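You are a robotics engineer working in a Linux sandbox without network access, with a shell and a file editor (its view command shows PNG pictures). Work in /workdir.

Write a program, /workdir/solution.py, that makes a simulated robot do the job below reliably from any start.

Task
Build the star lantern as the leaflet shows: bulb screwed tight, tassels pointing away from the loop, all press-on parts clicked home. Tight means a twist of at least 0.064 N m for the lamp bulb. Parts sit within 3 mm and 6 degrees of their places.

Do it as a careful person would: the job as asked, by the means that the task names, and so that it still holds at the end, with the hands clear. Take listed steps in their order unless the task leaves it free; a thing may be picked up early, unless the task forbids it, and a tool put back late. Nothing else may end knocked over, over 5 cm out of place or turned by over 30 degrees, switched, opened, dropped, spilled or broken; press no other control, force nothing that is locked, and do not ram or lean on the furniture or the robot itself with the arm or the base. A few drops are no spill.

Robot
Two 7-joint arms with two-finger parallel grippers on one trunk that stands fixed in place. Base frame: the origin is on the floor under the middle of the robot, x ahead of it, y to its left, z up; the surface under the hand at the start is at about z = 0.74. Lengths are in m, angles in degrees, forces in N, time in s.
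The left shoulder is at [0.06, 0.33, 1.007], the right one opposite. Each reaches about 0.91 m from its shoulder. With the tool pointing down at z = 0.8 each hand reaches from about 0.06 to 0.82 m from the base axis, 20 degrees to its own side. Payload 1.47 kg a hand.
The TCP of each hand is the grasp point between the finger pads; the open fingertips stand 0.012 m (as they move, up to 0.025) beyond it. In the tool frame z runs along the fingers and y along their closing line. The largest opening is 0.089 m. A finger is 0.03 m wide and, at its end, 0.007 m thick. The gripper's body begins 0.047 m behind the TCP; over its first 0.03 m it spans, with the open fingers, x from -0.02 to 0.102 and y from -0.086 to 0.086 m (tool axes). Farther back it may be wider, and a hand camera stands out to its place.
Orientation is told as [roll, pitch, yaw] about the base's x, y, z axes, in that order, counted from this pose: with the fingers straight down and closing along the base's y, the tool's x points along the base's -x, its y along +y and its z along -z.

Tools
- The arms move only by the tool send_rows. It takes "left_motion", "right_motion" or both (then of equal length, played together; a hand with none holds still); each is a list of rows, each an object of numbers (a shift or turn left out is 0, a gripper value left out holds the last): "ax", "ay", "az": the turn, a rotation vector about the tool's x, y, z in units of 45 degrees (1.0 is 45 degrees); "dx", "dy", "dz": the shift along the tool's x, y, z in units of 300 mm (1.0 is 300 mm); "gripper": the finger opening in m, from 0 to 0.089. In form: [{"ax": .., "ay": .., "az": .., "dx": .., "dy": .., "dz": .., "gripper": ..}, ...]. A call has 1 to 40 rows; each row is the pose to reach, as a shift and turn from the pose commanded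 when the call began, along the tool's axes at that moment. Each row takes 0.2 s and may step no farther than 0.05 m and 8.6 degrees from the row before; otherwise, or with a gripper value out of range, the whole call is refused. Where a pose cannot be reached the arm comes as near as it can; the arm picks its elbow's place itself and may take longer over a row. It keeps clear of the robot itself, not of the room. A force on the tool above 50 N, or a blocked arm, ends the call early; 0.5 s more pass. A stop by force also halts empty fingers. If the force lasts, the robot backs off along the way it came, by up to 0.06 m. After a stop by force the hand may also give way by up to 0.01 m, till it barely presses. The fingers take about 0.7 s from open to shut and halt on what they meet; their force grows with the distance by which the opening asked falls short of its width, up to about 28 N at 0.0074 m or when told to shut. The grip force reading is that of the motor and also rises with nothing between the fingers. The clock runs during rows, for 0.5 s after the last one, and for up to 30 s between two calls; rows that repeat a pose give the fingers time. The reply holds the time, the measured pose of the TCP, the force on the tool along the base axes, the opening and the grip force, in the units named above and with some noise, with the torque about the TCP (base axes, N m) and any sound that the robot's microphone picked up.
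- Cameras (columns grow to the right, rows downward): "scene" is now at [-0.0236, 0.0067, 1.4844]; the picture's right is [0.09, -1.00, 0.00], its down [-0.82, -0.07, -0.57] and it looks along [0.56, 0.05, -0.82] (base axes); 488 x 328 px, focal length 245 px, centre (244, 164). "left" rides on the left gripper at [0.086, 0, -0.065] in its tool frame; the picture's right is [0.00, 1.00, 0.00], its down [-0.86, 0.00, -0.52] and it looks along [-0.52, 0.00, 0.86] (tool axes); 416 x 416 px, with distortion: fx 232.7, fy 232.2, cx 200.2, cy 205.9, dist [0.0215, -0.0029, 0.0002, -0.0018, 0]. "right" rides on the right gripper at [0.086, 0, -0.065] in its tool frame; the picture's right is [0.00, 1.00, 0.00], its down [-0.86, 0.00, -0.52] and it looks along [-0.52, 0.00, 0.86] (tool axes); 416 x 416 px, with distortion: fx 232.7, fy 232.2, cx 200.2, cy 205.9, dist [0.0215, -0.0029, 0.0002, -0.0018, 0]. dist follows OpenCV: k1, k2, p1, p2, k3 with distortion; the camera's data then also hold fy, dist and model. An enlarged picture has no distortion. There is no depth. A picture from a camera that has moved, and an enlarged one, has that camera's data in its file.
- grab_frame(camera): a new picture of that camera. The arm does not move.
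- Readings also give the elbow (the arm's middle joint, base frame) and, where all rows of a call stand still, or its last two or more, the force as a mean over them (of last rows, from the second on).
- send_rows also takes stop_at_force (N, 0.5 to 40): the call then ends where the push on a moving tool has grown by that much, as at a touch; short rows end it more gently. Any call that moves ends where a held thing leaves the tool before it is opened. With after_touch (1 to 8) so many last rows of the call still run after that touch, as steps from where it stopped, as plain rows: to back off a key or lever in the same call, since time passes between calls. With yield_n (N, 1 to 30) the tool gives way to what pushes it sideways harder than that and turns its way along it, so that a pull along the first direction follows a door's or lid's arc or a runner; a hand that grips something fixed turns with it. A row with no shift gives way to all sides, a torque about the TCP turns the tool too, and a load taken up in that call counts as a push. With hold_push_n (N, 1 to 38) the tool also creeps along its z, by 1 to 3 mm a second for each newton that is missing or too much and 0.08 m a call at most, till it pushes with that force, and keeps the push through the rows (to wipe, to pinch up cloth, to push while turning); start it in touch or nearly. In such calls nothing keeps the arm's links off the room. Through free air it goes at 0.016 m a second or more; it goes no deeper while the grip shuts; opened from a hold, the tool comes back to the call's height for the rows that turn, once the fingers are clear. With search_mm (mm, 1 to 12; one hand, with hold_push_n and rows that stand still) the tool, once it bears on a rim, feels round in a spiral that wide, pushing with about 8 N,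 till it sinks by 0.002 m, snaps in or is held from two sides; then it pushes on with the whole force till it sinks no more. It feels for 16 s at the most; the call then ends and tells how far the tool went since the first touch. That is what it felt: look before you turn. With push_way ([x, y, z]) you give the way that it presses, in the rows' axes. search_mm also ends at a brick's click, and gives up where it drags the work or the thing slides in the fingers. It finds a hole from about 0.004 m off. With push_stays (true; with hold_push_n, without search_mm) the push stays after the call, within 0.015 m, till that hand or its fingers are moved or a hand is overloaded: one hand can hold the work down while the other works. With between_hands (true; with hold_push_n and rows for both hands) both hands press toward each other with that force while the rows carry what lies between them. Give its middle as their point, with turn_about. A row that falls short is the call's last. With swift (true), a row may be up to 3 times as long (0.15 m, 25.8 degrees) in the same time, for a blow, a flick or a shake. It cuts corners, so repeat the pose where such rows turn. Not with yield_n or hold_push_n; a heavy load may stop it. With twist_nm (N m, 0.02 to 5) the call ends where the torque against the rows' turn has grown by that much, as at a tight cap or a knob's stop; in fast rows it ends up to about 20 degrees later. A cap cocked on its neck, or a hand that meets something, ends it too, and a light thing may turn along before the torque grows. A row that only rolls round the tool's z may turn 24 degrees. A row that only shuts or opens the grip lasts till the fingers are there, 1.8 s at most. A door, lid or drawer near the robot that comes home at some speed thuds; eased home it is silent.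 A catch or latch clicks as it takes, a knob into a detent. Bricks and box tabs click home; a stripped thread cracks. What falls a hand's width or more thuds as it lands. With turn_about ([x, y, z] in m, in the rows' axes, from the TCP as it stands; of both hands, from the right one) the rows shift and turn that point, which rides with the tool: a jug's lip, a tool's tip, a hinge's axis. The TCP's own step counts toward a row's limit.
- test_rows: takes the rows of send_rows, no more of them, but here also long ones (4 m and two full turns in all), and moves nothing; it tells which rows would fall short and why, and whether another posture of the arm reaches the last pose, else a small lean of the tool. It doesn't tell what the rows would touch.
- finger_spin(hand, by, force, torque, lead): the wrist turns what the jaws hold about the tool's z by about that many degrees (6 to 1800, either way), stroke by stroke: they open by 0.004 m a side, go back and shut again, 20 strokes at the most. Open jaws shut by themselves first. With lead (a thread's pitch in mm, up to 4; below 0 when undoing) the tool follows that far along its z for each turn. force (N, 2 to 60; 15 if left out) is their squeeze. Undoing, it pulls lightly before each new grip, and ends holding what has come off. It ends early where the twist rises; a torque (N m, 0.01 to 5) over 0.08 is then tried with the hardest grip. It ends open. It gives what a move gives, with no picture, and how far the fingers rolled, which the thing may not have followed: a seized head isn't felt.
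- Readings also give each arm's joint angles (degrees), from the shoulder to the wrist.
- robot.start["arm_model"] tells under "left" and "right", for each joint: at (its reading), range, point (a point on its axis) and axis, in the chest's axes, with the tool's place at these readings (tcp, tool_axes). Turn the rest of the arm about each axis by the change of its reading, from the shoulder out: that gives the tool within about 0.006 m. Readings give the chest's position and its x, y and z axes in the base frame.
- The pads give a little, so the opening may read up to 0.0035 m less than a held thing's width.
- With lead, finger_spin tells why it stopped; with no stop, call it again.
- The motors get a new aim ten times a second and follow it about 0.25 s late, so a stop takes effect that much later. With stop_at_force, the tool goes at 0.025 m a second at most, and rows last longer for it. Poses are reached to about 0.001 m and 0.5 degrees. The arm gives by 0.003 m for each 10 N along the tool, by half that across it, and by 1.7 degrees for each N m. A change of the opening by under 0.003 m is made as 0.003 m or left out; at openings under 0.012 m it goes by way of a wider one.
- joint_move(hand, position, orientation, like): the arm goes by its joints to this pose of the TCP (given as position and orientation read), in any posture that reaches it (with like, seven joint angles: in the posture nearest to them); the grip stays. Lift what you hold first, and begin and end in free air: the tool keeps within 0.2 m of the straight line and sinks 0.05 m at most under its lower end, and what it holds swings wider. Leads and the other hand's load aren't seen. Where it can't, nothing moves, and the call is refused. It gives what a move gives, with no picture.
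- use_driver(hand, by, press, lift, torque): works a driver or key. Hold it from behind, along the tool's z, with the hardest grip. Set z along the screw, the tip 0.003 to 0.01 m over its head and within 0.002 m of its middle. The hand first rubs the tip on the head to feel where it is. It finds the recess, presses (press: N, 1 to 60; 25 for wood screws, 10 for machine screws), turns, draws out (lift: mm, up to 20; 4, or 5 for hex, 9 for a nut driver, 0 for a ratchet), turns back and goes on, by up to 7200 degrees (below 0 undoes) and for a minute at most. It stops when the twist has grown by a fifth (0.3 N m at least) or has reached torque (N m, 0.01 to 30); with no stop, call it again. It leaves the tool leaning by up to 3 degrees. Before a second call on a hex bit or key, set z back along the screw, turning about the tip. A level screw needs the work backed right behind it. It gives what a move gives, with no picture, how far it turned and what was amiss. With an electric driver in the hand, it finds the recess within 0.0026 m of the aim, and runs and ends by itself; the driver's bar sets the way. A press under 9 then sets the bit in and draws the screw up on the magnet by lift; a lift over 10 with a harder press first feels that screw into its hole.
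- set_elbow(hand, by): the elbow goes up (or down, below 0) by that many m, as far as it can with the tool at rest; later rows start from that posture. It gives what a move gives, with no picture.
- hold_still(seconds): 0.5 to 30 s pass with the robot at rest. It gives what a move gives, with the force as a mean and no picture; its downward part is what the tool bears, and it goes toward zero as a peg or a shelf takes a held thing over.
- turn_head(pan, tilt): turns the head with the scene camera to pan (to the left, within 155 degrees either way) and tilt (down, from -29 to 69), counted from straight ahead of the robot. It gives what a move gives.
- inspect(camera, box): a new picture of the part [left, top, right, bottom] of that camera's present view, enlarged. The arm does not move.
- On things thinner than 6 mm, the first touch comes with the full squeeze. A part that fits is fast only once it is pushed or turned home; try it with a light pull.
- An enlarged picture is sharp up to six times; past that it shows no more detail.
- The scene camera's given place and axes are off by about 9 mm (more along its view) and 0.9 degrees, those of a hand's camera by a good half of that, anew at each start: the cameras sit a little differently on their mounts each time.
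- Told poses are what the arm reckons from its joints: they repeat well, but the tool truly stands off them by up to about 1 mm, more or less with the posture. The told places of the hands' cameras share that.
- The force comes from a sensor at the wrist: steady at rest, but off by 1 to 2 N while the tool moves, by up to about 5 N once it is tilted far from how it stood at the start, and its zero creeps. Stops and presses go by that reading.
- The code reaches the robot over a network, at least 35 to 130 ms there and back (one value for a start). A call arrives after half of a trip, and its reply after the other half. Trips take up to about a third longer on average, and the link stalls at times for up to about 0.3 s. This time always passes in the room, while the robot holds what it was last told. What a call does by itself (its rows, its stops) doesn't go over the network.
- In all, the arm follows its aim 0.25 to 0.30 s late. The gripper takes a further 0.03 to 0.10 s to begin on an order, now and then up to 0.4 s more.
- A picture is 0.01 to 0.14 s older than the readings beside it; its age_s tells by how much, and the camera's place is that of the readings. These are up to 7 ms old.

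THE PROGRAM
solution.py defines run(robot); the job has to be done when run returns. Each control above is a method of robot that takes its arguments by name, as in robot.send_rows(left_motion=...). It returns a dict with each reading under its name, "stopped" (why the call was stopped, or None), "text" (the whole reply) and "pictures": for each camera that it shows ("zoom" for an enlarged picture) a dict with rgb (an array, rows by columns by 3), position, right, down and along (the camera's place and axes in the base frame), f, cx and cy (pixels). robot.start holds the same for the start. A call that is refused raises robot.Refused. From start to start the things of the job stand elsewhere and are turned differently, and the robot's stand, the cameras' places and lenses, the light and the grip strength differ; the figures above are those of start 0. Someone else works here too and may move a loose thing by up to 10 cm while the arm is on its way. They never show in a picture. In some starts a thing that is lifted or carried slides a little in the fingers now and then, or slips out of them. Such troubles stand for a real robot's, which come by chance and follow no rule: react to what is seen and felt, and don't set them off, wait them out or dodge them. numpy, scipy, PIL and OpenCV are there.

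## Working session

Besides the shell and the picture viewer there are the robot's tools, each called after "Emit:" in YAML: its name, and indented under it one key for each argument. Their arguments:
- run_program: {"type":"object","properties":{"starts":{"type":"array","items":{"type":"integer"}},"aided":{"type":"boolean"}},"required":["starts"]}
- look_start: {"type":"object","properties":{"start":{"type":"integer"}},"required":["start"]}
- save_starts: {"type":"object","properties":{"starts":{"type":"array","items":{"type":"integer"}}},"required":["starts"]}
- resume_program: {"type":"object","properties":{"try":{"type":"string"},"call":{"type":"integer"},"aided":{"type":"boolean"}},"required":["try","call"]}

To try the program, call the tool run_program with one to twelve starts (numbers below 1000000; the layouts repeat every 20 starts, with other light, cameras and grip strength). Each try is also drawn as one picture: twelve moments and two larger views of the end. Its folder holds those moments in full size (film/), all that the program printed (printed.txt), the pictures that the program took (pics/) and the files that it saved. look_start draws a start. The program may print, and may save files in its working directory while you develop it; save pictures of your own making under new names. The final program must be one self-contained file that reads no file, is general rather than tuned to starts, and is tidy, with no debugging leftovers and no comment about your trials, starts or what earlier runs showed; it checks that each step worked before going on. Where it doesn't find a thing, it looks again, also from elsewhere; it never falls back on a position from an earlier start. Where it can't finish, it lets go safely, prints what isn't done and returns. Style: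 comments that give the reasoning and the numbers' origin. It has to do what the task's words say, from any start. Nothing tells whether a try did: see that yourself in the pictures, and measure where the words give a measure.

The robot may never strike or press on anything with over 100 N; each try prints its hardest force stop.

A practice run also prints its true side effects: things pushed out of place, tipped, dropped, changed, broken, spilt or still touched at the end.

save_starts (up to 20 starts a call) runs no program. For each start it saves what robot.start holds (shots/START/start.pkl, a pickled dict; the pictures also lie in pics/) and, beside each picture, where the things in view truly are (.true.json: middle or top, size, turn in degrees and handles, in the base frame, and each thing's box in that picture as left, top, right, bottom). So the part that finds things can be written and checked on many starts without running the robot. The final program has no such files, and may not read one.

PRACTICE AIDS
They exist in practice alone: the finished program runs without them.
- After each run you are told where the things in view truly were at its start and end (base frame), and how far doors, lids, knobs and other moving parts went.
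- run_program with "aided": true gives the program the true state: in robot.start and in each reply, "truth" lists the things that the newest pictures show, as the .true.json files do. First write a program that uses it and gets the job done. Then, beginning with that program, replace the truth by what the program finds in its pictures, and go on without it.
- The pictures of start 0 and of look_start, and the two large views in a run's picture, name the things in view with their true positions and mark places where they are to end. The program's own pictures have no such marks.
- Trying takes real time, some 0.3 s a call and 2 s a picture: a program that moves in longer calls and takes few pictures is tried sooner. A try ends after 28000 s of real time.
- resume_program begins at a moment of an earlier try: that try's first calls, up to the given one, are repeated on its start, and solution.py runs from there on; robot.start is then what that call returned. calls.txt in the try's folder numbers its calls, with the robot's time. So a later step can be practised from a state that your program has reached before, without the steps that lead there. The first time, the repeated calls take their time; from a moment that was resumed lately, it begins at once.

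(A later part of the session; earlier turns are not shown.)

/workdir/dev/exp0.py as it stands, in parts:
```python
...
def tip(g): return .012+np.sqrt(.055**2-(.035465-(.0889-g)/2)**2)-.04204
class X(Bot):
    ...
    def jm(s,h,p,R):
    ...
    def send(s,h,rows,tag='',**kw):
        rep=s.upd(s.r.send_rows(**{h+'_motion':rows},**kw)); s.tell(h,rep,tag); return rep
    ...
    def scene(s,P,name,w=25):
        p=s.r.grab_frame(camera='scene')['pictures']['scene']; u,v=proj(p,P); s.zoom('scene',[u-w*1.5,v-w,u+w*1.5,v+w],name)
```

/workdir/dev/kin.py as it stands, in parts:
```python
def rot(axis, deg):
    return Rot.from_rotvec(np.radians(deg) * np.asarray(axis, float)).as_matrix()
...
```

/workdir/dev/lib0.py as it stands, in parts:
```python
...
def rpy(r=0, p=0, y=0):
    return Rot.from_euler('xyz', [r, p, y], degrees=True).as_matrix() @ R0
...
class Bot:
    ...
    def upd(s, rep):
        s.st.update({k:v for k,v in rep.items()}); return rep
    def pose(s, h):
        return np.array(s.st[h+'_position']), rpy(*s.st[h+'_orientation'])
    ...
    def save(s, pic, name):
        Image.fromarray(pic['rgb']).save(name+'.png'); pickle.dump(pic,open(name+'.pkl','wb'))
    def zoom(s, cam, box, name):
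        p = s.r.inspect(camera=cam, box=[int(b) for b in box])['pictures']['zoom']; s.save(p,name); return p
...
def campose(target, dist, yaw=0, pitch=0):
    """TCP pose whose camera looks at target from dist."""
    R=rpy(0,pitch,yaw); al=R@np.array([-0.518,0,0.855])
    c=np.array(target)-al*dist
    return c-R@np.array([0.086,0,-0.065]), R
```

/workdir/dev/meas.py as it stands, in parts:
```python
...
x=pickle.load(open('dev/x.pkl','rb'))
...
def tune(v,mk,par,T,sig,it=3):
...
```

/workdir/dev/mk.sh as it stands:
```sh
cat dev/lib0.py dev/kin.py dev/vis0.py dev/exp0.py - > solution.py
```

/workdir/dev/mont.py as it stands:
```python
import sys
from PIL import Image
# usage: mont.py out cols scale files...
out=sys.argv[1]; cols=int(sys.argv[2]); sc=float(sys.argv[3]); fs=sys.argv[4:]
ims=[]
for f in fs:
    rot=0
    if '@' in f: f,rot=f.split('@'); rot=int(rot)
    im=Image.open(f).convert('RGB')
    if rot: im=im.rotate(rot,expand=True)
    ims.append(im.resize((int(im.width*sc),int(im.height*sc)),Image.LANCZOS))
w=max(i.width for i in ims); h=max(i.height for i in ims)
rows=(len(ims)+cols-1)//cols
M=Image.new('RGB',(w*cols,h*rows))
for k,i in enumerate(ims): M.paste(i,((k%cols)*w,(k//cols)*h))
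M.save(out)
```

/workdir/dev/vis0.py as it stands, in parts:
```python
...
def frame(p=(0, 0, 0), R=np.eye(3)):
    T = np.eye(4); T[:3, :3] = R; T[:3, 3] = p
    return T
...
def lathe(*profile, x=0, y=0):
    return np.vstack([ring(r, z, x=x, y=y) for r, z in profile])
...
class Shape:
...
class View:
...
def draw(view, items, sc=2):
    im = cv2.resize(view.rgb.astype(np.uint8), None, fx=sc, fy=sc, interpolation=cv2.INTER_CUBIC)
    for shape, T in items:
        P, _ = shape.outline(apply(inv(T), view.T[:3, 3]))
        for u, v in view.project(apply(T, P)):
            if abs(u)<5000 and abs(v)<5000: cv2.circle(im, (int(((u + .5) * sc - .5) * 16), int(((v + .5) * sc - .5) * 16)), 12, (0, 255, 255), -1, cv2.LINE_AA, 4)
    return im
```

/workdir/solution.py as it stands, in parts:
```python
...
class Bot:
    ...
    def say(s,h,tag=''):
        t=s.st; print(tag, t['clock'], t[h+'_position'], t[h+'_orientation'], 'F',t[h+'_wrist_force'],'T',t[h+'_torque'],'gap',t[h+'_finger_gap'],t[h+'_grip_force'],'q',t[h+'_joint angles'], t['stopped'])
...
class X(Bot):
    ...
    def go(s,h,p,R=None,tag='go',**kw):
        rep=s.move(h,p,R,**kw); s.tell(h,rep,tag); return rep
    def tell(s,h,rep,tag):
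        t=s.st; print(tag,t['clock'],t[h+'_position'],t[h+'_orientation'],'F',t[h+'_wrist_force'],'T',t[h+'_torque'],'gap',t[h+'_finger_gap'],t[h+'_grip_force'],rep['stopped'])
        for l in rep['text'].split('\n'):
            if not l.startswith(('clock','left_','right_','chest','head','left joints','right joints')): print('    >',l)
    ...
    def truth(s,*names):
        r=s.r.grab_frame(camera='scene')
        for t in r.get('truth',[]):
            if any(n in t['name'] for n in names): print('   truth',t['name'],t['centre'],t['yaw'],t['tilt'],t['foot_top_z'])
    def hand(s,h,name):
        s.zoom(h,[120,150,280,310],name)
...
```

Emit:
resume_program:
  try: "runs/010_start0"
  call: 13
  aided: true

```text
start 0: the program ran to its end; ended at 46 s after 26 calls; force stops 0; side effects: star bulb is still touched; picture: runs/011_start0/film.png
truly, at the start (base frame, m): lantern back middle [0.529, 0.1, 0.766], turned -90.0 degrees; star slat middle [0.49, 0.31, 0.757], turned 4.0 degrees; star slat middle [0.51, 0.364, 0.757], turned -1.0 degrees; star slat middle [0.487, 0.415, 0.757], turned 0.0 degrees; star slat middle [0.475, 0.458, 0.757], turned -5.0 degrees; star slat middle [0.449, 0.521, 0.757], turned -5.0 degrees; spacer bead middle [0.642, -0.13, 0.749], turned -30.0 degrees; rosette middle [0.338, 0.037, 0.75], turned -17.0 degrees; rosette middle [0.448, -0.099, 0.748], turned -77.0 degrees; rosette middle [0.594, -0.211, 0.748], turned -70.0 degrees; rosette middle [0.446, -0.164, 0.748], turned 123.0 degrees; rosette middle [0.534, -0.336, 0.748], turned 105.0 degrees; lamp bulb middle [0.364, -0.147, 0.752], turned 95.0 degrees; lamp shade middle [0.675, -0.239, 0.764], turned -62.0 degrees; centre star middle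 [0.462, -0.232, 0.747], turned 11.0 degrees; tassel middle [0.312, -0.089, 0.75], turned 170.0 degrees
truly, at the end (base frame, m): lantern back middle [0.529, 0.1, 0.766], turned -90.0 degrees; star slat middle [0.49, 0.31, 0.757], turned 4.0 degrees; star slat middle [0.51, 0.364, 0.757], turned -1.0 degrees; star slat middle [0.487, 0.415, 0.757], turned 0.0 degrees; star slat middle [0.475, 0.458, 0.757], turned -5.0 degrees; star slat middle [0.449, 0.521, 0.757], turned -5.0 degrees; spacer bead middle [0.642, -0.13, 0.749], turned -30.0 degrees; rosette middle [0.338, 0.037, 0.75], turned -17.0 degrees; rosette middle [0.448, -0.099, 0.748], turned -77.0 degrees; rosette middle [0.594, -0.211, 0.748], turned -70.0 degrees; rosette middle [0.446, -0.164, 0.748], turned 123.0 degrees; rosette middle [0.534, -0.336, 0.748], turned 105.0 degrees; lamp bulb middle [0.566, -0.125, 0.838], turned -114.0 degrees; lamp shade middle [0.675, -0.239, 0.764], turned -62.0 degrees; centre star middle [0.462, -0.232, 0.747], turned 11.0 degrees; tassel middle [0.312, -0.089, 0.75], turned 170.0 degrees
go 26.1 [0.5004, -0.1799, 0.8796] [-0.1, 0.1, -180.0] F [-0.2, -0.1, -0.4] T [0.01, -0.03, 0.01] gap 0.0248 15.5 None
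go 28.5 [0.52, -0.1599, 0.8802] [-0.2, 0.1, -110.3] F [0.1, -0.1, -0.1] T [0.03, 0.0, 0.0] gap 0.0248 15.4 None
 28.5 [0.52, -0.1599, 0.8802] [-0.2, 0.1, -110.3] F [0.1, -0.1, -0.1] T [0.03, 0.0, 0.0] gap 0.0248 15.4 q [14.9, 9.9, 5.5, 119.9, -1.0, 50.3, -48.8] None
go 30.9 [0.5601, -0.1419, 0.8649] [0.5, 64.8, -109.3] F [-1.4, 0.1, -0.9] T [0.09, -0.17, -0.15] gap 0.0248 15.7 None
 30.9 [0.5601, -0.1419, 0.8649] [0.5, 64.8, -109.3] F [-1.4, 0.1, -0.9] T [0.09, -0.17, -0.15] gap 0.0248 15.7 q [-8.8, 18.1, 12.2, 129.3, 92.3, 53.7, -143.6] None
go 31.9 [0.5601, -0.1414, 0.8137] [0.3, 65.2, -109.9] F [-1.4, 0.3, -0.7] T [0.06, -0.15, -0.16] gap 0.0248 16.0 None
go 32.6 [0.5598, -0.1412, 0.8084] [-0.9, 64.9, -110.9] F [-1.5, 0.4, -0.4] T [0.01, -0.15, -0.18] gap 0.0248 15.2 None
   truth lamp bulb [0.566, -0.124, 0.789] -112.0 0 [0.766, 0.812]
insert 35.8 [0.5608, -0.1417, 0.7932] [0.4, 64.9, -109.6] F [-0.4, -0.4, -0.9] T [0.03, -0.17, -0.16] gap 0.0248 15.4 stopped in row 10 (right hand): the force on the tool changed by as much as was asked; the commanded pose now lies on the row's line, as far along as the tool got
    > stopped in row 10 (right hand): the force on the tool changed by as much as was asked; the commanded pose now lies on the row's line, as far along as the tool got
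open 36.9 [0.5605, -0.1412, 0.7932] [0.3, 65.0, -109.6] F [-1.4, 0.3, -0.6] T [0.06, -0.16, -0.15] gap 0.04 0.1 None
go 38.1 [0.5538, -0.1579, 0.8812] [0.2, 64.9, -109.8] F [-1.6, 0.3, -0.8] T [0.08, -0.17, -0.19] gap 0.04 0.0 None
   truth lamp bulb [0.567, -0.124, 0.767] -113.0 0 [0.744, 0.79]
go 40.7 [0.5671, -0.1252, 0.8544] [0.1, 0.0, -109.8] F [0.0, 0.2, -0.1] T [-0.03, 0.0, 0.02] gap 0.04 0.0 None
go 41.5 [0.5659, -0.1243, 0.8245] [-0.1, 0.1, -110.2] F [-0.1, 0.1, -0.1] T [-0.01, -0.01, 0.0] gap 0.04 0.0 None
go 43.1 [0.5658, -0.1243, 0.793] [-0.1, 0.1, -109.7] F [0.0, 0.0, 0.3] T [0.0, -0.01, 0.01] gap 0.04 0.0 None
close 44.8 [0.5659, -0.1245, 0.7929] [-0.1, 0.1, -109.7] F [0.2, 0.0, -0.2] T [-0.01, -0.02, 0.01] gap 0.0256 16.3 None
   truth lamp bulb [0.566, -0.124, 0.767] -113.0 4 [0.743, 0.791]
go 46.2 [0.5659, -0.1254, 0.8642] [0.0, -0.2, -110.2] F [-0.1, 0.0, -0.5] T [0.01, -0.02, 0.01] gap 0.0256 16.1 None
   truth lamp bulb [0.566, -0.125, 0.838] -114.0 4 [0.814, 0.862]
```

```bash
cd /workdir; R=runs/011_start0;python3 dev/mont.py pics/m.png 4 0.9 $R/{d,e,f,g,h,i,j}.png; tail -2 $R/calls.txt; bash dev/mk.sh <<'EOF'
def run(robot):
    b=X(robot); h='left'
    b.jm(h,[0.45,0.35,0.90],rpy(0,0,-60))
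    p0,R0_=np.array([0.45,0.35,0.90]),rpy(0,0,-60); cmd=p0.copy()
    def err(tag):
        p,R=b.pose(h); print(tag,np.round((p-cmd)*1e3,1),np.round(np.degrees(Rot.from_matrix(R@R0_.T).as_rotvec()),2),b.st[h+'_joint angles'])
    err('jm')
    for i in range(2): b.upd(robot.hold_still(seconds=1)); err('hold')
    for d,n in [((0,0,-20),4),((0,0,-20),4),((0,0,0),1),((0,0,0),4),((0,0,-5),5),((0,0,-2),2),((0,0,-2),2),((1,0,0),1),((1,0,0),1),((0.3,0,0),1),((0.3,0,0),1),((-0.3,0,0),1),((-0.3,0,0),1),((0,1,0),1),((0,-1,0),1),((0,0,20),1),((0,0,-20),10),((0,0,20),10),((0,0,-20),10)]:
        d=np.array(d)*1e-3; t=R0_.T@d/0.3
        b.upd(robot.send_rows(left_motion=[dict(dx=t[0]*k/n,dy=t[1]*k/n,dz=t[2]*k/n) for k in range(1,n+1)])); cmd+=d; err(f'{d*1e3}')
    b.upd(robot.hold_still(seconds=1)); err('hold')
EOF
```

```text
38 46.2 s inspect
39 46.4 s grab_frame
```

Emit:
resume_program:
  try: "runs/010_start0"
  call: 13
  aided: true

```text
start 0: the program ran to its end; ended at 53 s after 23 calls; force stops 0; side effects: star bulb is still touched; picture: runs/012_start0/film.png
truly, at the start (base frame, m): lantern back middle [0.529, 0.1, 0.766], turned -90.0 degrees; star slat middle [0.49, 0.31, 0.757], turned 4.0 degrees; star slat middle [0.51, 0.364, 0.757], turned -1.0 degrees; star slat middle [0.487, 0.415, 0.757], turned 0.0 degrees; star slat middle [0.475, 0.458, 0.757], turned -5.0 degrees; star slat middle [0.449, 0.521, 0.757], turned -5.0 degrees; spacer bead middle [0.642, -0.13, 0.749], turned -30.0 degrees; rosette middle [0.338, 0.037, 0.75], turned -17.0 degrees; rosette middle [0.448, -0.099, 0.748], turned -77.0 degrees; rosette middle [0.594, -0.211, 0.748], turned -70.0 degrees; rosette middle [0.446, -0.164, 0.748], turned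 123.0 degrees; rosette middle [0.534, -0.336, 0.748], turned 105.0 degrees; lamp bulb middle [0.364, -0.147, 0.752], turned 95.0 degrees; lamp shade middle [0.675, -0.239, 0.764], turned -62.0 degrees; centre star middle [0.462, -0.232, 0.747], turned 11.0 degrees; tassel middle [0.312, -0.089, 0.75], turned 170.0 degrees
truly, at the end (base frame, m): lantern back middle [0.529, 0.1, 0.766], turned -90.0 degrees; star slat middle [0.49, 0.31, 0.757], turned 4.0 degrees; star slat middle [0.51, 0.364, 0.757], turned -1.0 degrees; star slat middle [0.487, 0.415, 0.757], turned 0.0 degrees; star slat middle [0.475, 0.458, 0.757], turned -5.0 degrees; star slat middle [0.449, 0.521, 0.757], turned -5.0 degrees; spacer bead middle [0.642, -0.13, 0.749], turned -30.0 degrees; rosette middle [0.338, 0.037, 0.75], turned -17.0 degrees; rosette middle [0.448, -0.099, 0.748], turned -77.0 degrees; rosette middle [0.594, -0.211, 0.748], turned -70.0 degrees; rosette middle [0.446, -0.164, 0.748], turned 123.0 degrees; rosette middle [0.534, -0.336, 0.748], turned 105.0 degrees; lamp bulb middle [0.362, -0.148, 0.832], turned 5.0 degrees; lamp shade middle [0.675, -0.239, 0.764], turned -62.0 degrees; centre star middle [0.462, -0.232, 0.747], turned 11.0 degrees; tassel middle [0.312, -0.089, 0.75], turned 170.0 degrees
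jm 25.0 [0.4497, 0.3491, 0.8994] [-0.2, 0.2, -60.0] F [0.2, 0.2, 0.1] T [-0.03, 0.04, 0.0] gap 0.0888 0.0 q [-4.4, -9.8, 1.6, 139.3, 0.2, 50.8, 117.0] None
jm [-0.3 -0.9 -0.6] [0.07 0.27 0.  ] [-4.4, -9.8, 1.6, 139.3, 0.2, 50.8, 117.0]
hold [-0.3 -0.4 -0.3] [-0.01  0.22 -0.1 ] [-4.4, -9.9, 1.5, 139.3, 0.3, 50.7, 116.8]
hold [-0.3 -0.4 -0.3] [-0.01  0.22 -0.1 ] [-4.4, -9.9, 1.5, 139.3, 0.3, 50.7, 116.8]
[  0.   0. -20.] [ 0.2 -0.2  0.1] [-0.01  0.22 -0.1 ] [-4.5, -7.7, 1.6, 140.8, 0.2, 47.2, 116.9]
[  0.   0. -20.] [-0.3 -0.6  0. ] [-0.01  0.22 -0.1 ] [-4.5, -5.5, 1.6, 142.3, 0.2, 43.4, 116.9]
[0. 0. 0.] [-0.3 -0.6  0.3] [-0.01  0.22 -0.1 ] [-4.5, -5.5, 1.6, 142.3, 0.2, 43.4, 116.9]
[0. 0. 0.] [-0.3 -0.6  0.2] [-0.01  0.22 -0.1 ] [-4.5, -5.5, 1.6, 142.3, 0.2, 43.5, 116.9]
[ 0.  0. -5.] [ 0.2 -0.4 -0.5] [-0.01  0.22 -0.1 ] [-4.5, -4.7, 1.7, 142.5, 0.2, 42.4, 117.0]
[ 0.  0. -2.] [ 0.1  0.4 -0.3] [-0.01  0.22  0.  ] [-4.6, -4.5, 1.6, 142.7, 0.1, 42.1, 116.9]
[ 0.  0. -2.] [0.1 0.2 0.6] [-0.01  0.22 -0.1 ] [-4.6, -4.4, 1.6, 142.7, 0.1, 41.8, 116.9]
[1. 0. 0.] [ 0.   0.4 -0.6] [-0.01  0.22 -0.1 ] [-4.6, -4.0, 1.6, 142.6, 0.1, 41.7, 116.9]
[1. 0. 0.] [ 0.2  0.6 -0.5] [-0.01  0.22 -0.1 ] [-4.6, -3.9, 1.6, 142.4, 0.1, 41.7, 116.9]
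[0.3 0.  0. ] [-0.1  0.6 -0.5] [-0.01  0.22 -0.1 ] [-4.6, -3.9, 1.6, 142.4, 0.1, 41.7, 116.9]
[0.3 0.  0. ] [ 0.5 -0.7 -0.4] [-0.01  0.22 -0.1 ] [-4.5, -3.7, 1.7, 142.2, 0.1, 41.7, 117.0]
[-0.3  0.   0. ] [0.1 0.6 0.8] [ 0.04  0.14 -0.1 ] [-4.6, -4.0, 1.6, 142.3, 0.1, 41.9, 116.9]
[-0.3  0.   0. ] [ 0.3  0.2 -0.1] [-0.01  0.22 -0.1 ] [-4.6, -3.9, 1.6, 142.3, 0.1, 41.8, 116.9]
[0. 1. 0.] [ 0.2  0.4 -0.3] [-0.01  0.22 -0.1 ] [-4.6, -3.9, 1.5, 142.3, 0.1, 41.8, 116.8]
[ 0. -1.  0.] [0.4 0.3 0. ] [-0.01  0.22 -0.1 ] [-4.6, -3.9, 1.6, 142.3, 0.1, 41.8, 116.9]
[ 0.  0. 20.] [0.3 0.4 0. ] [ 0.04  0.14 -0.1 ] [-4.6, -6.4, 1.6, 141.1, 0.2, 45.4, 116.8]
[  0.   0. -20.] [-0.3  0.1  0.1] [-0.01  0.22 -0.1 ] [-4.6, -4.0, 1.7, 142.4, 0.1, 41.8, 116.9]
[ 0.  0. 20.] [ 0.   0.  -0.2] [-0.01  0.22 -0.1 ] [-4.6, -6.3, 1.7, 141.1, 0.2, 45.4, 116.8]
[  0.   0. -20.] [ 0.   0.  -0.2] [-0.01  0.22 -0.1 ] [-4.6, -3.9, 1.7, 142.4, 0.1, 41.8, 116.9]
hold [0. 0. 0.] [-0.01  0.22 -0.1 ] [-4.6, -4.0, 1.7, 142.4, 0.1, 41.8, 116.9]
```

View /workdir/pics/m.png

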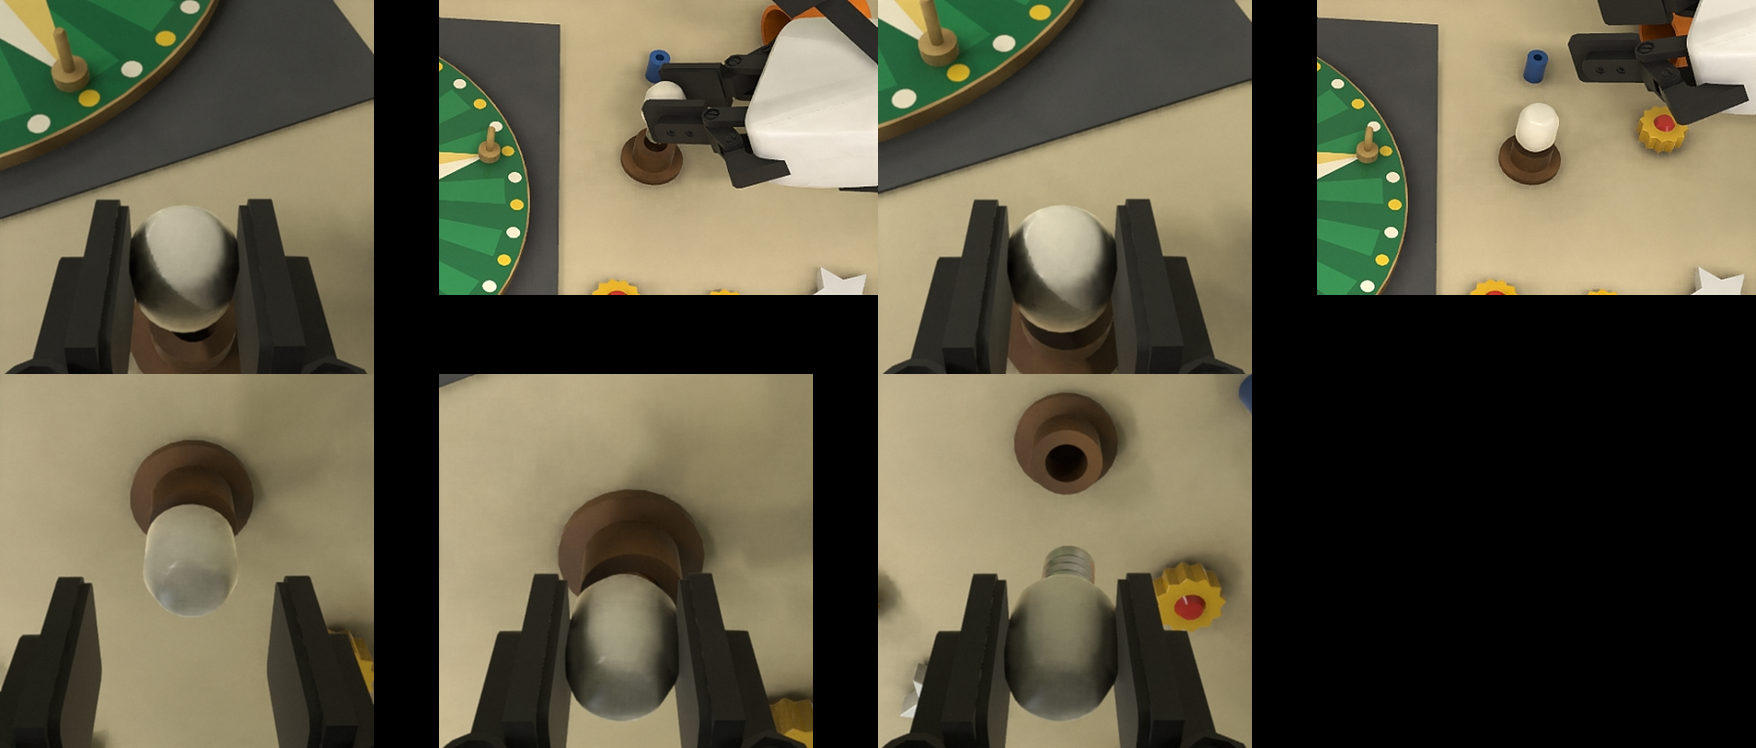

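```bash
cd /workdir
bash dev/mk.sh <<'EOF'
def run(robot):
    b=X(robot); h='right'
    s=np.array([0.518,0.1003,0.768]); R=rpy(0,0,200)
    b.go(h,s+UP*0.10,R); b.say(h); b.go(h,s+UP*0.056,R); b.hand(h,'a'); b.truth('bulb')
    b.go(h,s+UP*0.02,R,'down',step=0.002,stop_at_force=4); b.hand(h,'b'); b.truth('bulb')
    for i in range(4):
        rep=b.upd(robot.finger_spin(hand=h,by=360,force=20,torque=0.075,lead=2.5)); b.tell(h,rep,'spin'); b.truth('bulb','back'); b.hand(h,f'c{i}')
        print([k for k in rep if not k.startswith(('left','right'))])
EOF
```

```text
(no output)
```

Emit:
resume_program:
  try: "runs/011_start0"
  call: 37
  aided: true

```text
start 0: the program ran to its end; ended at 141 s after 19 calls; force stops 0; side effects: none; picture: runs/013_start0/film.png
truly, at the start (base frame, m): lantern back middle [0.529, 0.1, 0.766], turned -90.0 degrees; star slat middle [0.49, 0.31, 0.757], turned 4.0 degrees; star slat middle [0.51, 0.364, 0.757], turned -1.0 degrees; star slat middle [0.487, 0.415, 0.757], turned 0.0 degrees; star slat middle [0.475, 0.458, 0.757], turned -5.0 degrees; star slat middle [0.449, 0.521, 0.757], turned -5.0 degrees; spacer bead middle [0.642, -0.13, 0.749], turned -30.0 degrees; rosette middle [0.338, 0.037, 0.75], turned -17.0 degrees; rosette middle [0.448, -0.099, 0.748], turned -77.0 degrees; rosette middle [0.594, -0.211, 0.748], turned -70.0 degrees; rosette middle [0.446, -0.164, 0.748], turned 123.0 degrees; rosette middle [0.534, -0.336, 0.748], turned 105.0 degrees; lamp bulb middle [0.364, -0.147, 0.752], turned 95.0 degrees; lamp shade middle [0.675, -0.239, 0.764], turned -62.0 degrees; centre star middle [0.462, -0.232, 0.747], turned 11.0 degrees; tassel middle [0.312, -0.089, 0.75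], turned 170.0 degrees
truly, at the end (base frame, m): lantern back middle [0.528, 0.1, 0.766], turned -93.0 degrees; star slat middle [0.49, 0.31, 0.757], turned 4.0 degrees; star slat middle [0.51, 0.364, 0.757], turned -1.0 degrees; star slat middle [0.487, 0.415, 0.757], turned 0.0 degrees; star slat middle [0.475, 0.458, 0.757], turned -5.0 degrees; star slat middle [0.449, 0.521, 0.757], turned -5.0 degrees; spacer bead middle [0.642, -0.13, 0.749], turned -30.0 degrees; rosette middle [0.338, 0.037, 0.75], turned -17.0 degrees; rosette middle [0.448, -0.099, 0.748], turned -77.0 degrees; rosette middle [0.594, -0.211, 0.748], turned -70.0 degrees; rosette middle [0.446, -0.164, 0.748], turned 123.0 degrees; rosette middle [0.534, -0.336, 0.748], turned 105.0 degrees; lamp bulb middle [0.517, 0.101, 0.774], turned -163.0 degrees; lamp shade middle [0.675, -0.239, 0.764], turned -62.0 degrees; centre star middle [0.462, -0.232, 0.747], turned 11.0 degrees; tassel middle [0.312, -0.089, 0.75], turned 170.0 degrees
-0.1, -159.9] F [0.5, 0.6, 0.4] T [-0.11, 0.0, 0.01] gap 0.0248 14.9 stopped in row 13 (right hand): the force on the tool changed by as much as was asked; the commanded pose now lies on the row's line, as far along as the tool got
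    > stopped in row 13 (right hand): the force on the tool changed by as much as was asked; the commanded pose now lies on the row's line, as far along as the tool got
   truth lamp bulb [0.518, 0.101, 0.779] -164.0 0 [0.756, 0.802]
spin 82.2 [0.5181, 0.1004, 0.8019] [0.1, -0.2, -160.2] F [-0.1, 0.0, -0.1] T [0.01, -0.01, -0.01] gap 0.0377 0.1 None
    > fingers rolled: 360.0
    > strokes: 4
   truth lantern back [0.529, 0.101, 0.766] -90.0 0 [0.742, 0.789]
   truth lamp bulb [0.518, 0.101, 0.776] -165.0 0 [0.753, 0.799]
['stopped', 'text', 'clock', 'chest position', 'chest axes', 'head pan, tilt', 'fingers rolled', 'strokes', 'truth', 'pictures']
spin 117.7 [0.5178, 0.1004, 0.8002] [0.0, -0.6, -151.9] F [0.2, 0.0, -0.2] T [0.01, 0.02, -0.01] gap 0.0377 0.0 the twist at the wrist rose to the torque asked for
    > fingers rolled: 332.0
    > strokes: 5
    > stopped: the twist at the wrist rose to the torque asked for
   truth lantern back [0.529, 0.101, 0.766] -90.0 0 [0.742, 0.789]
   truth lamp bulb [0.518, 0.101, 0.774] -159.0 0 [0.751, 0.797]
['stopped', 'text', 'clock', 'chest position', 'chest axes', 'head pan, tilt', 'fingers rolled', 'strokes', 'truth', 'pictures']
spin 129.2 [0.5179, 0.1004, 0.8003] [-0.1, -0.6, -153.0] F [0.0, 0.2, -0.3] T [-0.02, -0.01, -0.01] gap 0.0377 0.1 the twist at the wrist rose to the torque asked for
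    > fingers rolled: 1.0
    > strokes: 2
    > stopped: the twist at the wrist rose to the torque asked for
   truth lantern back [0.529, 0.101, 0.766] -90.0 0 [0.742, 0.789]
   truth lamp bulb [0.518, 0.101, 0.774] -161.0 0 [0.751, 0.797]
['stopped', 'text', 'clock', 'chest position', 'chest axes', 'head pan, tilt', 'fingers rolled', 'strokes', 'truth', 'pictures']
spin 141.3 [0.5179, 0.1004, 0.8004] [-0.2, -0.6, -154.8] F [-0.3, -0.1, -0.3] T [0.02, -0.04, 0.0] gap 0.0377 0.0 the twist at the wrist rose to the torque asked for
    > fingers rolled: 1.0
    > strokes: 2
    > stopped: the twist at the wrist rose to the torque asked for
   truth lantern back [0.528, 0.1, 0.766] -93.0 0 [0.742, 0.789]
   truth lamp bulb [0.517, 0.101, 0.774] -163.0 0 [0.751, 0.797]
['stopped', 'text', 'clock', 'chest position', 'chest axes', 'head pan, tilt', 'fingers rolled', 'strokes', 'truth', 'pictures']
```

```bash
cd /workdir; grep -n spin runs/013_start0/calls.txt; head -5 runs/013_start0/printed.txt; bash dev/mk.sh <<'EOF'
def run(robot):
    b=X(robot); h='right'
    def tq(tag):
        T=[robot.hold_still(seconds=1)['right_torque'][2] for _ in range(2)]
        r=robot.grab_frame(camera='scene')
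        print(tag,b.st['right_orientation'][2],T,[(t['name'][-4:],t['yaw'],t['foot_top_z'][0]) for t in r['truth'] if t['name'][-4:] in('back','bulb')])
    rep=b.upd(robot.finger_spin(hand=h,by=290,force=20,torque=0.075,lead=2.5)); b.tell(h,rep,'spin')
    b.send(h,[{'az':-24/45*k} for k in (1,2,3)],'back'); tq('open')
    b.send(h,[{'gripper':0.0}],'close'); tq('closed')
    for i in range(16):
        d=10 if i<3 else 4
        rep=b.upd(robot.send_rows(right_motion=[{'az':d/45*k/4} for k in (1,2,3,4)]))
        if 'sound' in rep['text'] or rep['stopped']: b.tell(h,rep,'!')
        tq(i)
EOF
```

```text
45:45 82.2 s finger_spin
48:48 117.7 s finger_spin
51:51 129.2 s finger_spin
54:54 141.3 s finger_spin
go 48.3 [0.5179, 0.1012, 0.8679] [-0.1, 0.2, -159.7] F [0.1, 0.3, -0.4] T [-0.02, 0.01, -0.01] gap 0.0256 16.1 None
 48.3 [0.5179, 0.1012, 0.8679] [-0.1, 0.2, -159.7] F [0.1, 0.3, -0.4] T [-0.02, 0.01, -0.01] gap 0.0256 16.1 q [44.5, 36.0, -1.6, 83.0, 1.1, 60.7, 22.3] None
go 49.9 [0.5184, 0.0999, 0.8248] [0.2, -0.2, -160.3] F [0.3, 0.1, -0.1] T [0.0, 0.04, 0.0] gap 0.0256 16.0 None
   truth lamp bulb [0.518, 0.1, 0.799] -164.0 4 [0.775, 0.823]
down 53.3 [0.5182, 0.1004, 0.8051] [0.0, -0.1, -159.9] F [0.5, 0.6, 0.4] T [-0.11, 0.0, 0.01] gap 0.0248 14.9 stopped in row 13 (right hand): the force on the tool changed by as much as was asked; the commanded pose now lies on the row's line, as far along as the tool got
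```

Emit:
resume_program:
  try: "runs/013_start0"
  call: 45
  aided: true

```text
start 0: the program ran to its end; ended at 183 s after 73 calls; force stops 0; side effects: star bulb is still touched; picture: runs/014_start0/film.png
truly, at the start (base frame, m): lantern back middle [0.529, 0.1, 0.766], turned -90.0 degrees; star slat middle [0.49, 0.31, 0.757], turned 4.0 degrees; star slat middle [0.51, 0.364, 0.757], turned -1.0 degrees; star slat middle [0.487, 0.415, 0.757], turned 0.0 degrees; star slat middle [0.475, 0.458, 0.757], turned -5.0 degrees; star slat middle [0.449, 0.521, 0.757], turned -5.0 degrees; spacer bead middle [0.642, -0.13, 0.749], turned -30.0 degrees; rosette middle [0.338, 0.037, 0.75], turned -17.0 degrees; rosette middle [0.448, -0.099, 0.748], turned -77.0 degrees; rosette middle [0.594, -0.211, 0.748], turned -70.0 degrees; rosette middle [0.446, -0.164, 0.748], turned 123.0 degrees; rosette middle [0.534, -0.336, 0.748], turned 105.0 degrees; lamp bulb middle [0.364, -0.147, 0.752], turned 95.0 degrees; lamp shade middle [0.675, -0.239, 0.764], turned -62.0 degrees; centre star middle [0.462, -0.232, 0.747], turned 11.0 degrees; tassel middle [0.312, -0.089, 0.75], turned 170.0 degrees
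truly, at the end (base frame, m): lantern back middle [0.529, 0.098, 0.766], turned -102.0 degrees; star slat middle [0.49, 0.31, 0.757], turned 4.0 degrees; star slat middle [0.51, 0.364, 0.757], turned -1.0 degrees; star slat middle [0.487, 0.415, 0.757], turned 0.0 degrees; star slat middle [0.475, 0.458, 0.757], turned -5.0 degrees; star slat middle [0.449, 0.521, 0.757], turned -5.0 degrees; spacer bead middle [0.642, -0.13, 0.749], turned -30.0 degrees; rosette middle [0.338, 0.037, 0.75], turned -17.0 degrees; rosette middle [0.448, -0.099, 0.748], turned -77.0 degrees; rosette middle [0.594, -0.211, 0.748], turned -70.0 degrees; rosette middle [0.446, -0.164, 0.748], turned 123.0 degrees; rosette middle [0.534, -0.336, 0.748], turned 105.0 degrees; lamp bulb middle [0.518, 0.1, 0.774], turned -177.0 degrees; lamp shade middle [0.675, -0.239, 0.764], turned -62.0 degrees; centre star middle [0.462, -0.232, 0.747], turned 11.0 degrees; tassel middle [0.312, -0.089, 0.75], turned 170.0 degrees
spin 101.0 [0.5181, 0.1004, 0.8004] [0.5, -0.2, 89.8] F [0.1, -0.1, -0.1] T [0.02, 0.02, 0.0] gap 0.0377 0.0 None
    > fingers rolled: 290.0
    > strokes: 3
back 102.4 [0.5178, 0.1005, 0.8003] [0.0, -0.1, 162.0] F [-0.1, 0.3, 0.0] T [-0.03, -0.02, -0.01] gap 0.0377 0.1 None
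open 162.0 [-0.01, 0.0] [('back', -90.0, 0.742), ('bulb', -95.0, 0.751)]
close 106.5 [0.518, 0.1002, 0.8001] [0.0, -0.1, 161.8] F [-0.1, 0.0, 0.0] T [0.0, -0.02, -0.01] gap 0.0244 27.8 None
closed 161.8 [-0.02, -0.01] [('back', -90.0, 0.742), ('bulb', -95.0, 0.751)]
0 151.9 [0.0, -0.01] [('back', -90.0, 0.742), ('bulb', -105.0, 0.751)]
1 142.1 [-0.01, 0.0] [('back', -90.0, 0.742), ('bulb', -115.0, 0.751)]
2 131.9 [0.0, 0.01] [('back', -90.0, 0.742), ('bulb', -125.0, 0.751)]
3 128.2 [0.0, 0.0] [('back', -90.0, 0.742), ('bulb', -129.0, 0.751)]
4 123.9 [0.01, 0.0] [('back', -90.0, 0.742), ('bulb', -133.0, 0.751)]
5 120.2 [0.0, -0.01] [('back', -90.0, 0.742), ('bulb', -137.0, 0.751)]
6 116.2 [0.02, 0.02] [('back', -90.0, 0.742), ('bulb', -141.0, 0.751)]
7 112.2 [0.04, 0.03] [('back', -90.0, 0.742), ('bulb', -145.0, 0.751)]
8 107.9 [0.08, 0.07] [('back', -90.0, 0.742), ('bulb', -149.0, 0.751)]
9 104.1 [0.08, 0.08] [('back', -90.0, 0.742), ('bulb', -153.0, 0.751)]
10 100.0 [0.01, 0.01] [('back', -90.0, 0.742), ('bulb', -157.0, 0.751)]
11 96.2 [0.12, 0.1] [('back', -90.0, 0.742), ('bulb', -161.0, 0.751)]
12 92.0 [-0.02, -0.02] [('back', -91.0, 0.742), ('bulb', -165.0, 0.751)]
13 88.0 [0.04, 0.03] [('back', -95.0, 0.742), ('bulb', -169.0, 0.751)]
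14 84.0 [0.0, 0.0] [('back', -99.0, 0.742), ('bulb', -173.0, 0.751)]
15 79.8 [0.0, 0.0] [('back', -102.0, 0.742), ('bulb', -177.0, 0.751)]
```

```bash
cd /workdir
bash dev/mk.sh <<'EOF'
def run(robot):
    b=X(robot); h='right'
    p,R=b.pose(h); b.go(h,p+UP*0.09,R,grip=0.088)
    def where():
        return [t for t in robot.grab_frame(camera='scene')['truth'] if 'shade' in t['name']][0]
    P=np.array([0.675,-0.239,0.764])
    p,R=campose(P,0.2,100,0); b.jm(h,p,R)
    t=where(); print(t); P=np.array(t['centre'])
    for yaw,pt in ((t['yaw']+180+25,-10),(t['yaw']+90,0),(t['yaw']+30,-10)):
        p,R=campose(P,0.2,yaw,pt)
        try: b.jm(h,p,R)
        except Exception as e: print(e); continue
        b.zoom(h,[140,146,260,266],f's{int(yaw)}')
    print(where())
EOF
```

```text
(no output)
```

Emit:
resume_program:
  try: "runs/013_start0"
  call: 48
  aided: true

```text
start 0: the program ran to its end; ended at 132 s after 10 calls; force stops 0; side effects: none; picture: runs/015_start0/film.png
truly, at the start (base frame, m): lantern back middle [0.529, 0.1, 0.766], turned -90.0 degrees; star slat middle [0.49, 0.31, 0.757], turned 4.0 degrees; star slat middle [0.51, 0.364, 0.757], turned -1.0 degrees; star slat middle [0.487, 0.415, 0.757], turned 0.0 degrees; star slat middle [0.475, 0.458, 0.757], turned -5.0 degrees; star slat middle [0.449, 0.521, 0.757], turned -5.0 degrees; spacer bead middle [0.642, -0.13, 0.749], turned -30.0 degrees; rosette middle [0.338, 0.037, 0.75], turned -17.0 degrees; rosette middle [0.448, -0.099, 0.748], turned -77.0 degrees; rosette middle [0.594, -0.211, 0.748], turned -70.0 degrees; rosette middle [0.446, -0.164, 0.748], turned 123.0 degrees; rosette middle [0.534, -0.336, 0.748], turned 105.0 degrees; lamp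 bulb middle [0.364, -0.147, 0.752], turned 95.0 degrees; lamp shade middle [0.675, -0.239, 0.764], turned -62.0 degrees; centre star middle [0.462, -0.232, 0.747], turned 11.0 degrees; tassel middle [0.312, -0.089, 0.75], turned 170.0 degrees
truly, at the end (base frame, m): lantern back middle [0.529, 0.101, 0.766], turned -90.0 degrees; star slat middle [0.49, 0.31, 0.757], turned 4.0 degrees; star slat middle [0.51, 0.364, 0.757], turned -1.0 degrees; star slat middle [0.487, 0.415, 0.757], turned 0.0 degrees; star slat middle [0.475, 0.458, 0.757], turned -5.0 degrees; star slat middle [0.449, 0.521, 0.757], turned -5.0 degrees; spacer bead middle [0.642, -0.13, 0.749], turned -30.0 degrees; rosette middle [0.338, 0.037, 0.75], turned -17.0 degrees; rosette middle [0.448, -0.099, 0.748], turned -77.0 degrees; rosette middle [0.594, -0.211, 0.748], turned -70.0 degrees; rosette middle [0.446, -0.164, 0.748], turned 123.0 degrees; rosette middle [0.534, -0.336, 0.748], turned 105.0 degrees; lamp bulb middle [0.518, 0.101, 0.774], turned -159.0 degrees; lamp shade middle [0.675, -0.239, 0.764], turned -62.0 degrees; centre star middle [0.462, -0.232, 0.747], turned 11.0 degrees; tassel middle [0.312, -0.089, 0.75], turned 170.0 degrees
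go 118.8 [0.5177, 0.0996, 0.8906] [0.0, -0.5, -152.0] F [-0.1, 0.1, 0.2] T [0.0, -0.02, 0.0] gap 0.0876 0.0 None
jm 120.9 [0.6774, -0.2556, 0.8699] [0.1, 0.1, 99.8] F [-0.1, 0.5, -0.2] T [-0.05, -0.02, 0.01] gap 0.0876 0.1 q [6.4, 34.8, 0.6, 84.7, -0.6, 60.7, 87.4] None
{'name': 'lamp shade', 'centre': [0.675, -0.239, 0.764], 'size': [0.048, 0.048, 0.063], 'yaw': -62.0, 'tilt': 90, 'foot_top_z': [0.74, 0.788]}
jm 122.7 [0.7041, -0.2609, 0.8657] [-0.1, -9.9, 142.8] F [0.2, 0.2, -0.2] T [-0.01, 0.03, 0.01] gap 0.0876 0.1 q [3.7, 48.8, 0.2, 60.8, 6.5, 77.9, 39.2] None
jm 125.8 [0.659, -0.2468, 0.8705] [0.2, -0.1, 27.8] F [0.0, 0.1, -0.3] T [0.0, -0.01, 0.0] gap 0.0876 0.0 q [37.7, 37.4, -38.9, 89.4, 25.7, 62.3, 144.7] None
jm 132.0 [0.6444, -0.2199, 0.8653] [0.3, -10.0, -32.1] F [-0.3, 0.1, -0.4] T [-0.03, -0.07, -0.01] gap 0.0876 0.1 q [10.0, 24.9, 3.0, 103.3, -11.5, 45.0, -127.7] None
{'name': 'lamp shade', 'centre': [0.675, -0.239, 0.764], 'size': [0.048, 0.048, 0.063], 'yaw': -62.0, 'tilt': 90, 'foot_top_z': [0.74, 0.788]}
```

```bash
cd /workdir; cat > dev/meas2.py <<'EOF'
exec(open('dev/meas.py').read().split("ims=[]")[0])
import glob
vs=[View(pickle.load(open(f,'rb')),x[:6]) for f in sorted(glob.glob('runs/015_start0/s*.pkl'))]
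R=rot(Z,-62)@rot((0,1,0),90)
mk=lambda p:Shape(lathe((p[0],0),(p[0],p[1])),lathe((p[2],-.1),(p[2],-.12)),lathe((p[3],p[1]+.1),(p[3],p[4]-1.3),(p[3]-1,p[4])))
ims=[]
for v in vs:
    par,T,sc=tune(v,mk,[24,54,21.5,2.8,63],frame(np.array((0.675,-0.239,0.764))-R[:,2]*0.0315,R),[1e-5,.003,.003,.1,1e-5,1e-5]); print(par,T[:3,3],sc); ims.append(draw(v,[(mk(par),T)],1.5))
Image.fromarray(np.hstack(ims)[::-1,::-1]).save('pics/m.png')
EOF
python3 dev/meas2.py; tail -3 runs/015_start0/calls.txt
```

```text
[24.  54.  21.  -0.2 60. ] [ 0.6585 -0.2115  0.764 ] 0.8913749818767939
[24.  54.2 18.5  2.6 63.4] [ 0.6585 -0.2104  0.764 ] 0.7358667007485846
[24.2 54.7 18.5  2.8 63.2] [ 0.6593 -0.2113  0.764 ] 0.8572834114068054
56 132.0 s joint_move
57 132.1 s inspect
58 132.2 s grab_frame
```

View /workdir/pics/m.png

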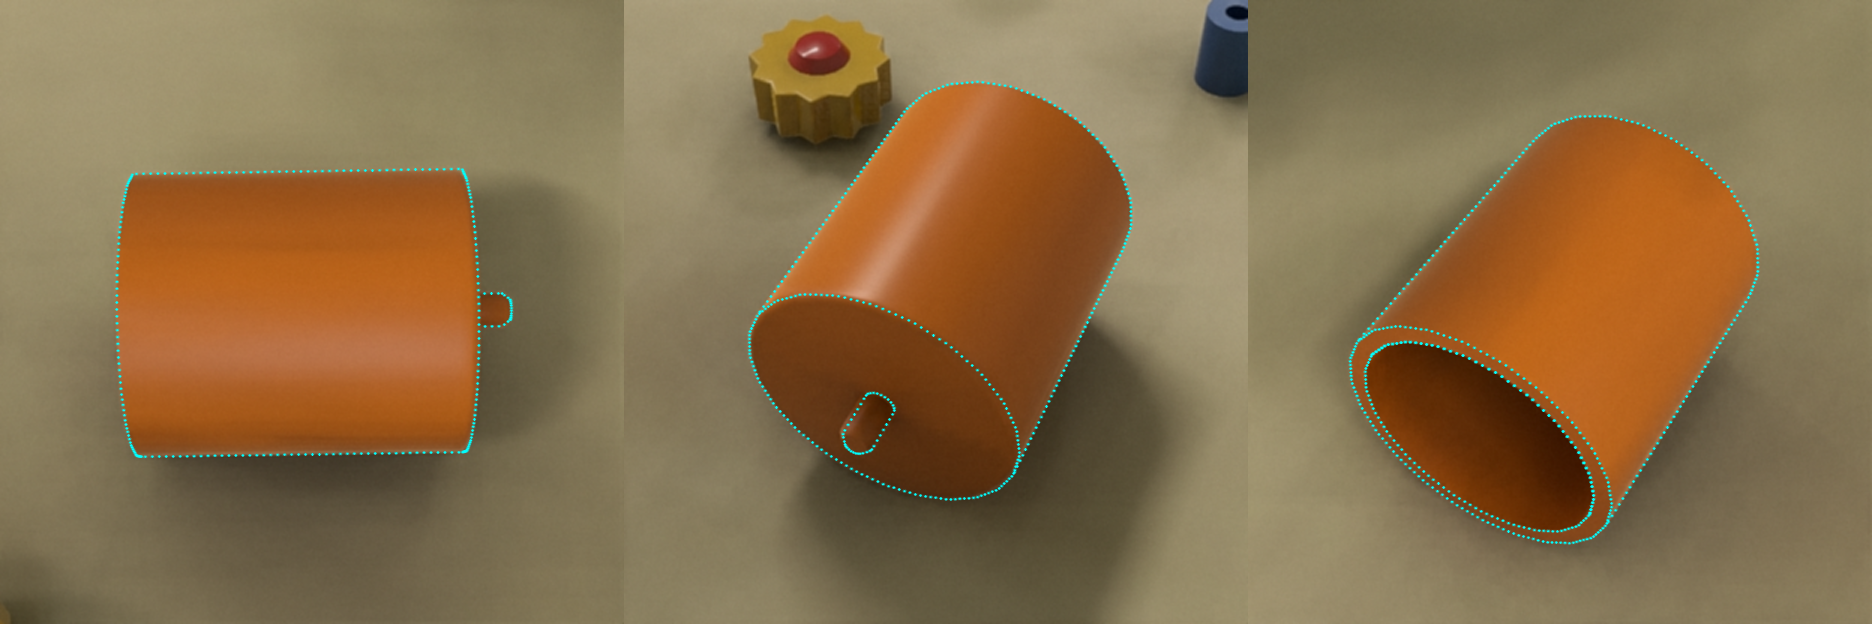

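```bash
cd /workdir; bash dev/mk.sh <<'EOF'
def run(robot):
    b=X(robot); h='right'
    u=rot(Z,120)[:,0]; tp=np.array([0.6588,-0.2112,0.764])
    R=rpy(0,-25,120); Cn=tp-u*0.046; Cn[2]=0.752
    p=Cn-R@[0.015,0,tip(0.048)]
    b.go(h,[0.62,-0.22,0.92],grip=0.066)
    b.jm(h,p+UP*0.10,R)
    b.go(h,p+UP*0.02,R); b.go(h,p,R,step=0.005,stop_at_force=5)
    b.send(h,[{'gripper':0.0}],'close'); b.hand(h,'a')
    tipin=R.T@(tp-p); tipin[1]=0
    b.go(h,p+UP*0.12,R); b.truth('shade')
    s=np.array([0.5181,0.1004,0.75])
    b.go(h,[0.55,-0.1,0.92],rpy(0,0,200)); b.go(h,[0.52,-0.0,0.92],rpy(0,0,275))
    R2=rpy(0,65,275)
    b.go(h,s+UP*0.08-R2@tipin,R2); b.say(h); b.go(h,s+UP*0.06-R2@tipin,R2); b.zoom(h,[90,130,310,350],'b'); b.scene(s+UP*0.05,'c',30);  b.truth('shade')
    for off in ((3,0),(0,2),(1.5,0),(0,0)):
        o=np.r_[off,0]*1e-3
        b.go(h,s+o+UP*0.012-R2@tipin,R2,step=0.01)
        b.go(h,s+o-UP*0.003-R2@tipin,R2,f'insert {off}',step=0.002,stop_at_force=4); b.truth('shade','back')
        b.go(h,b.pose(h)[0]+UP*0.010,R2)
    b.go(h,s+UP*0.002-R2@tipin,R2,f'insert',step=0.002,stop_at_force=4)
    b.zoom(h,[90,130,310,350],'d'); b.scene(s+UP*0.03,'e',30)
EOF
```

```text
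(no output)
```

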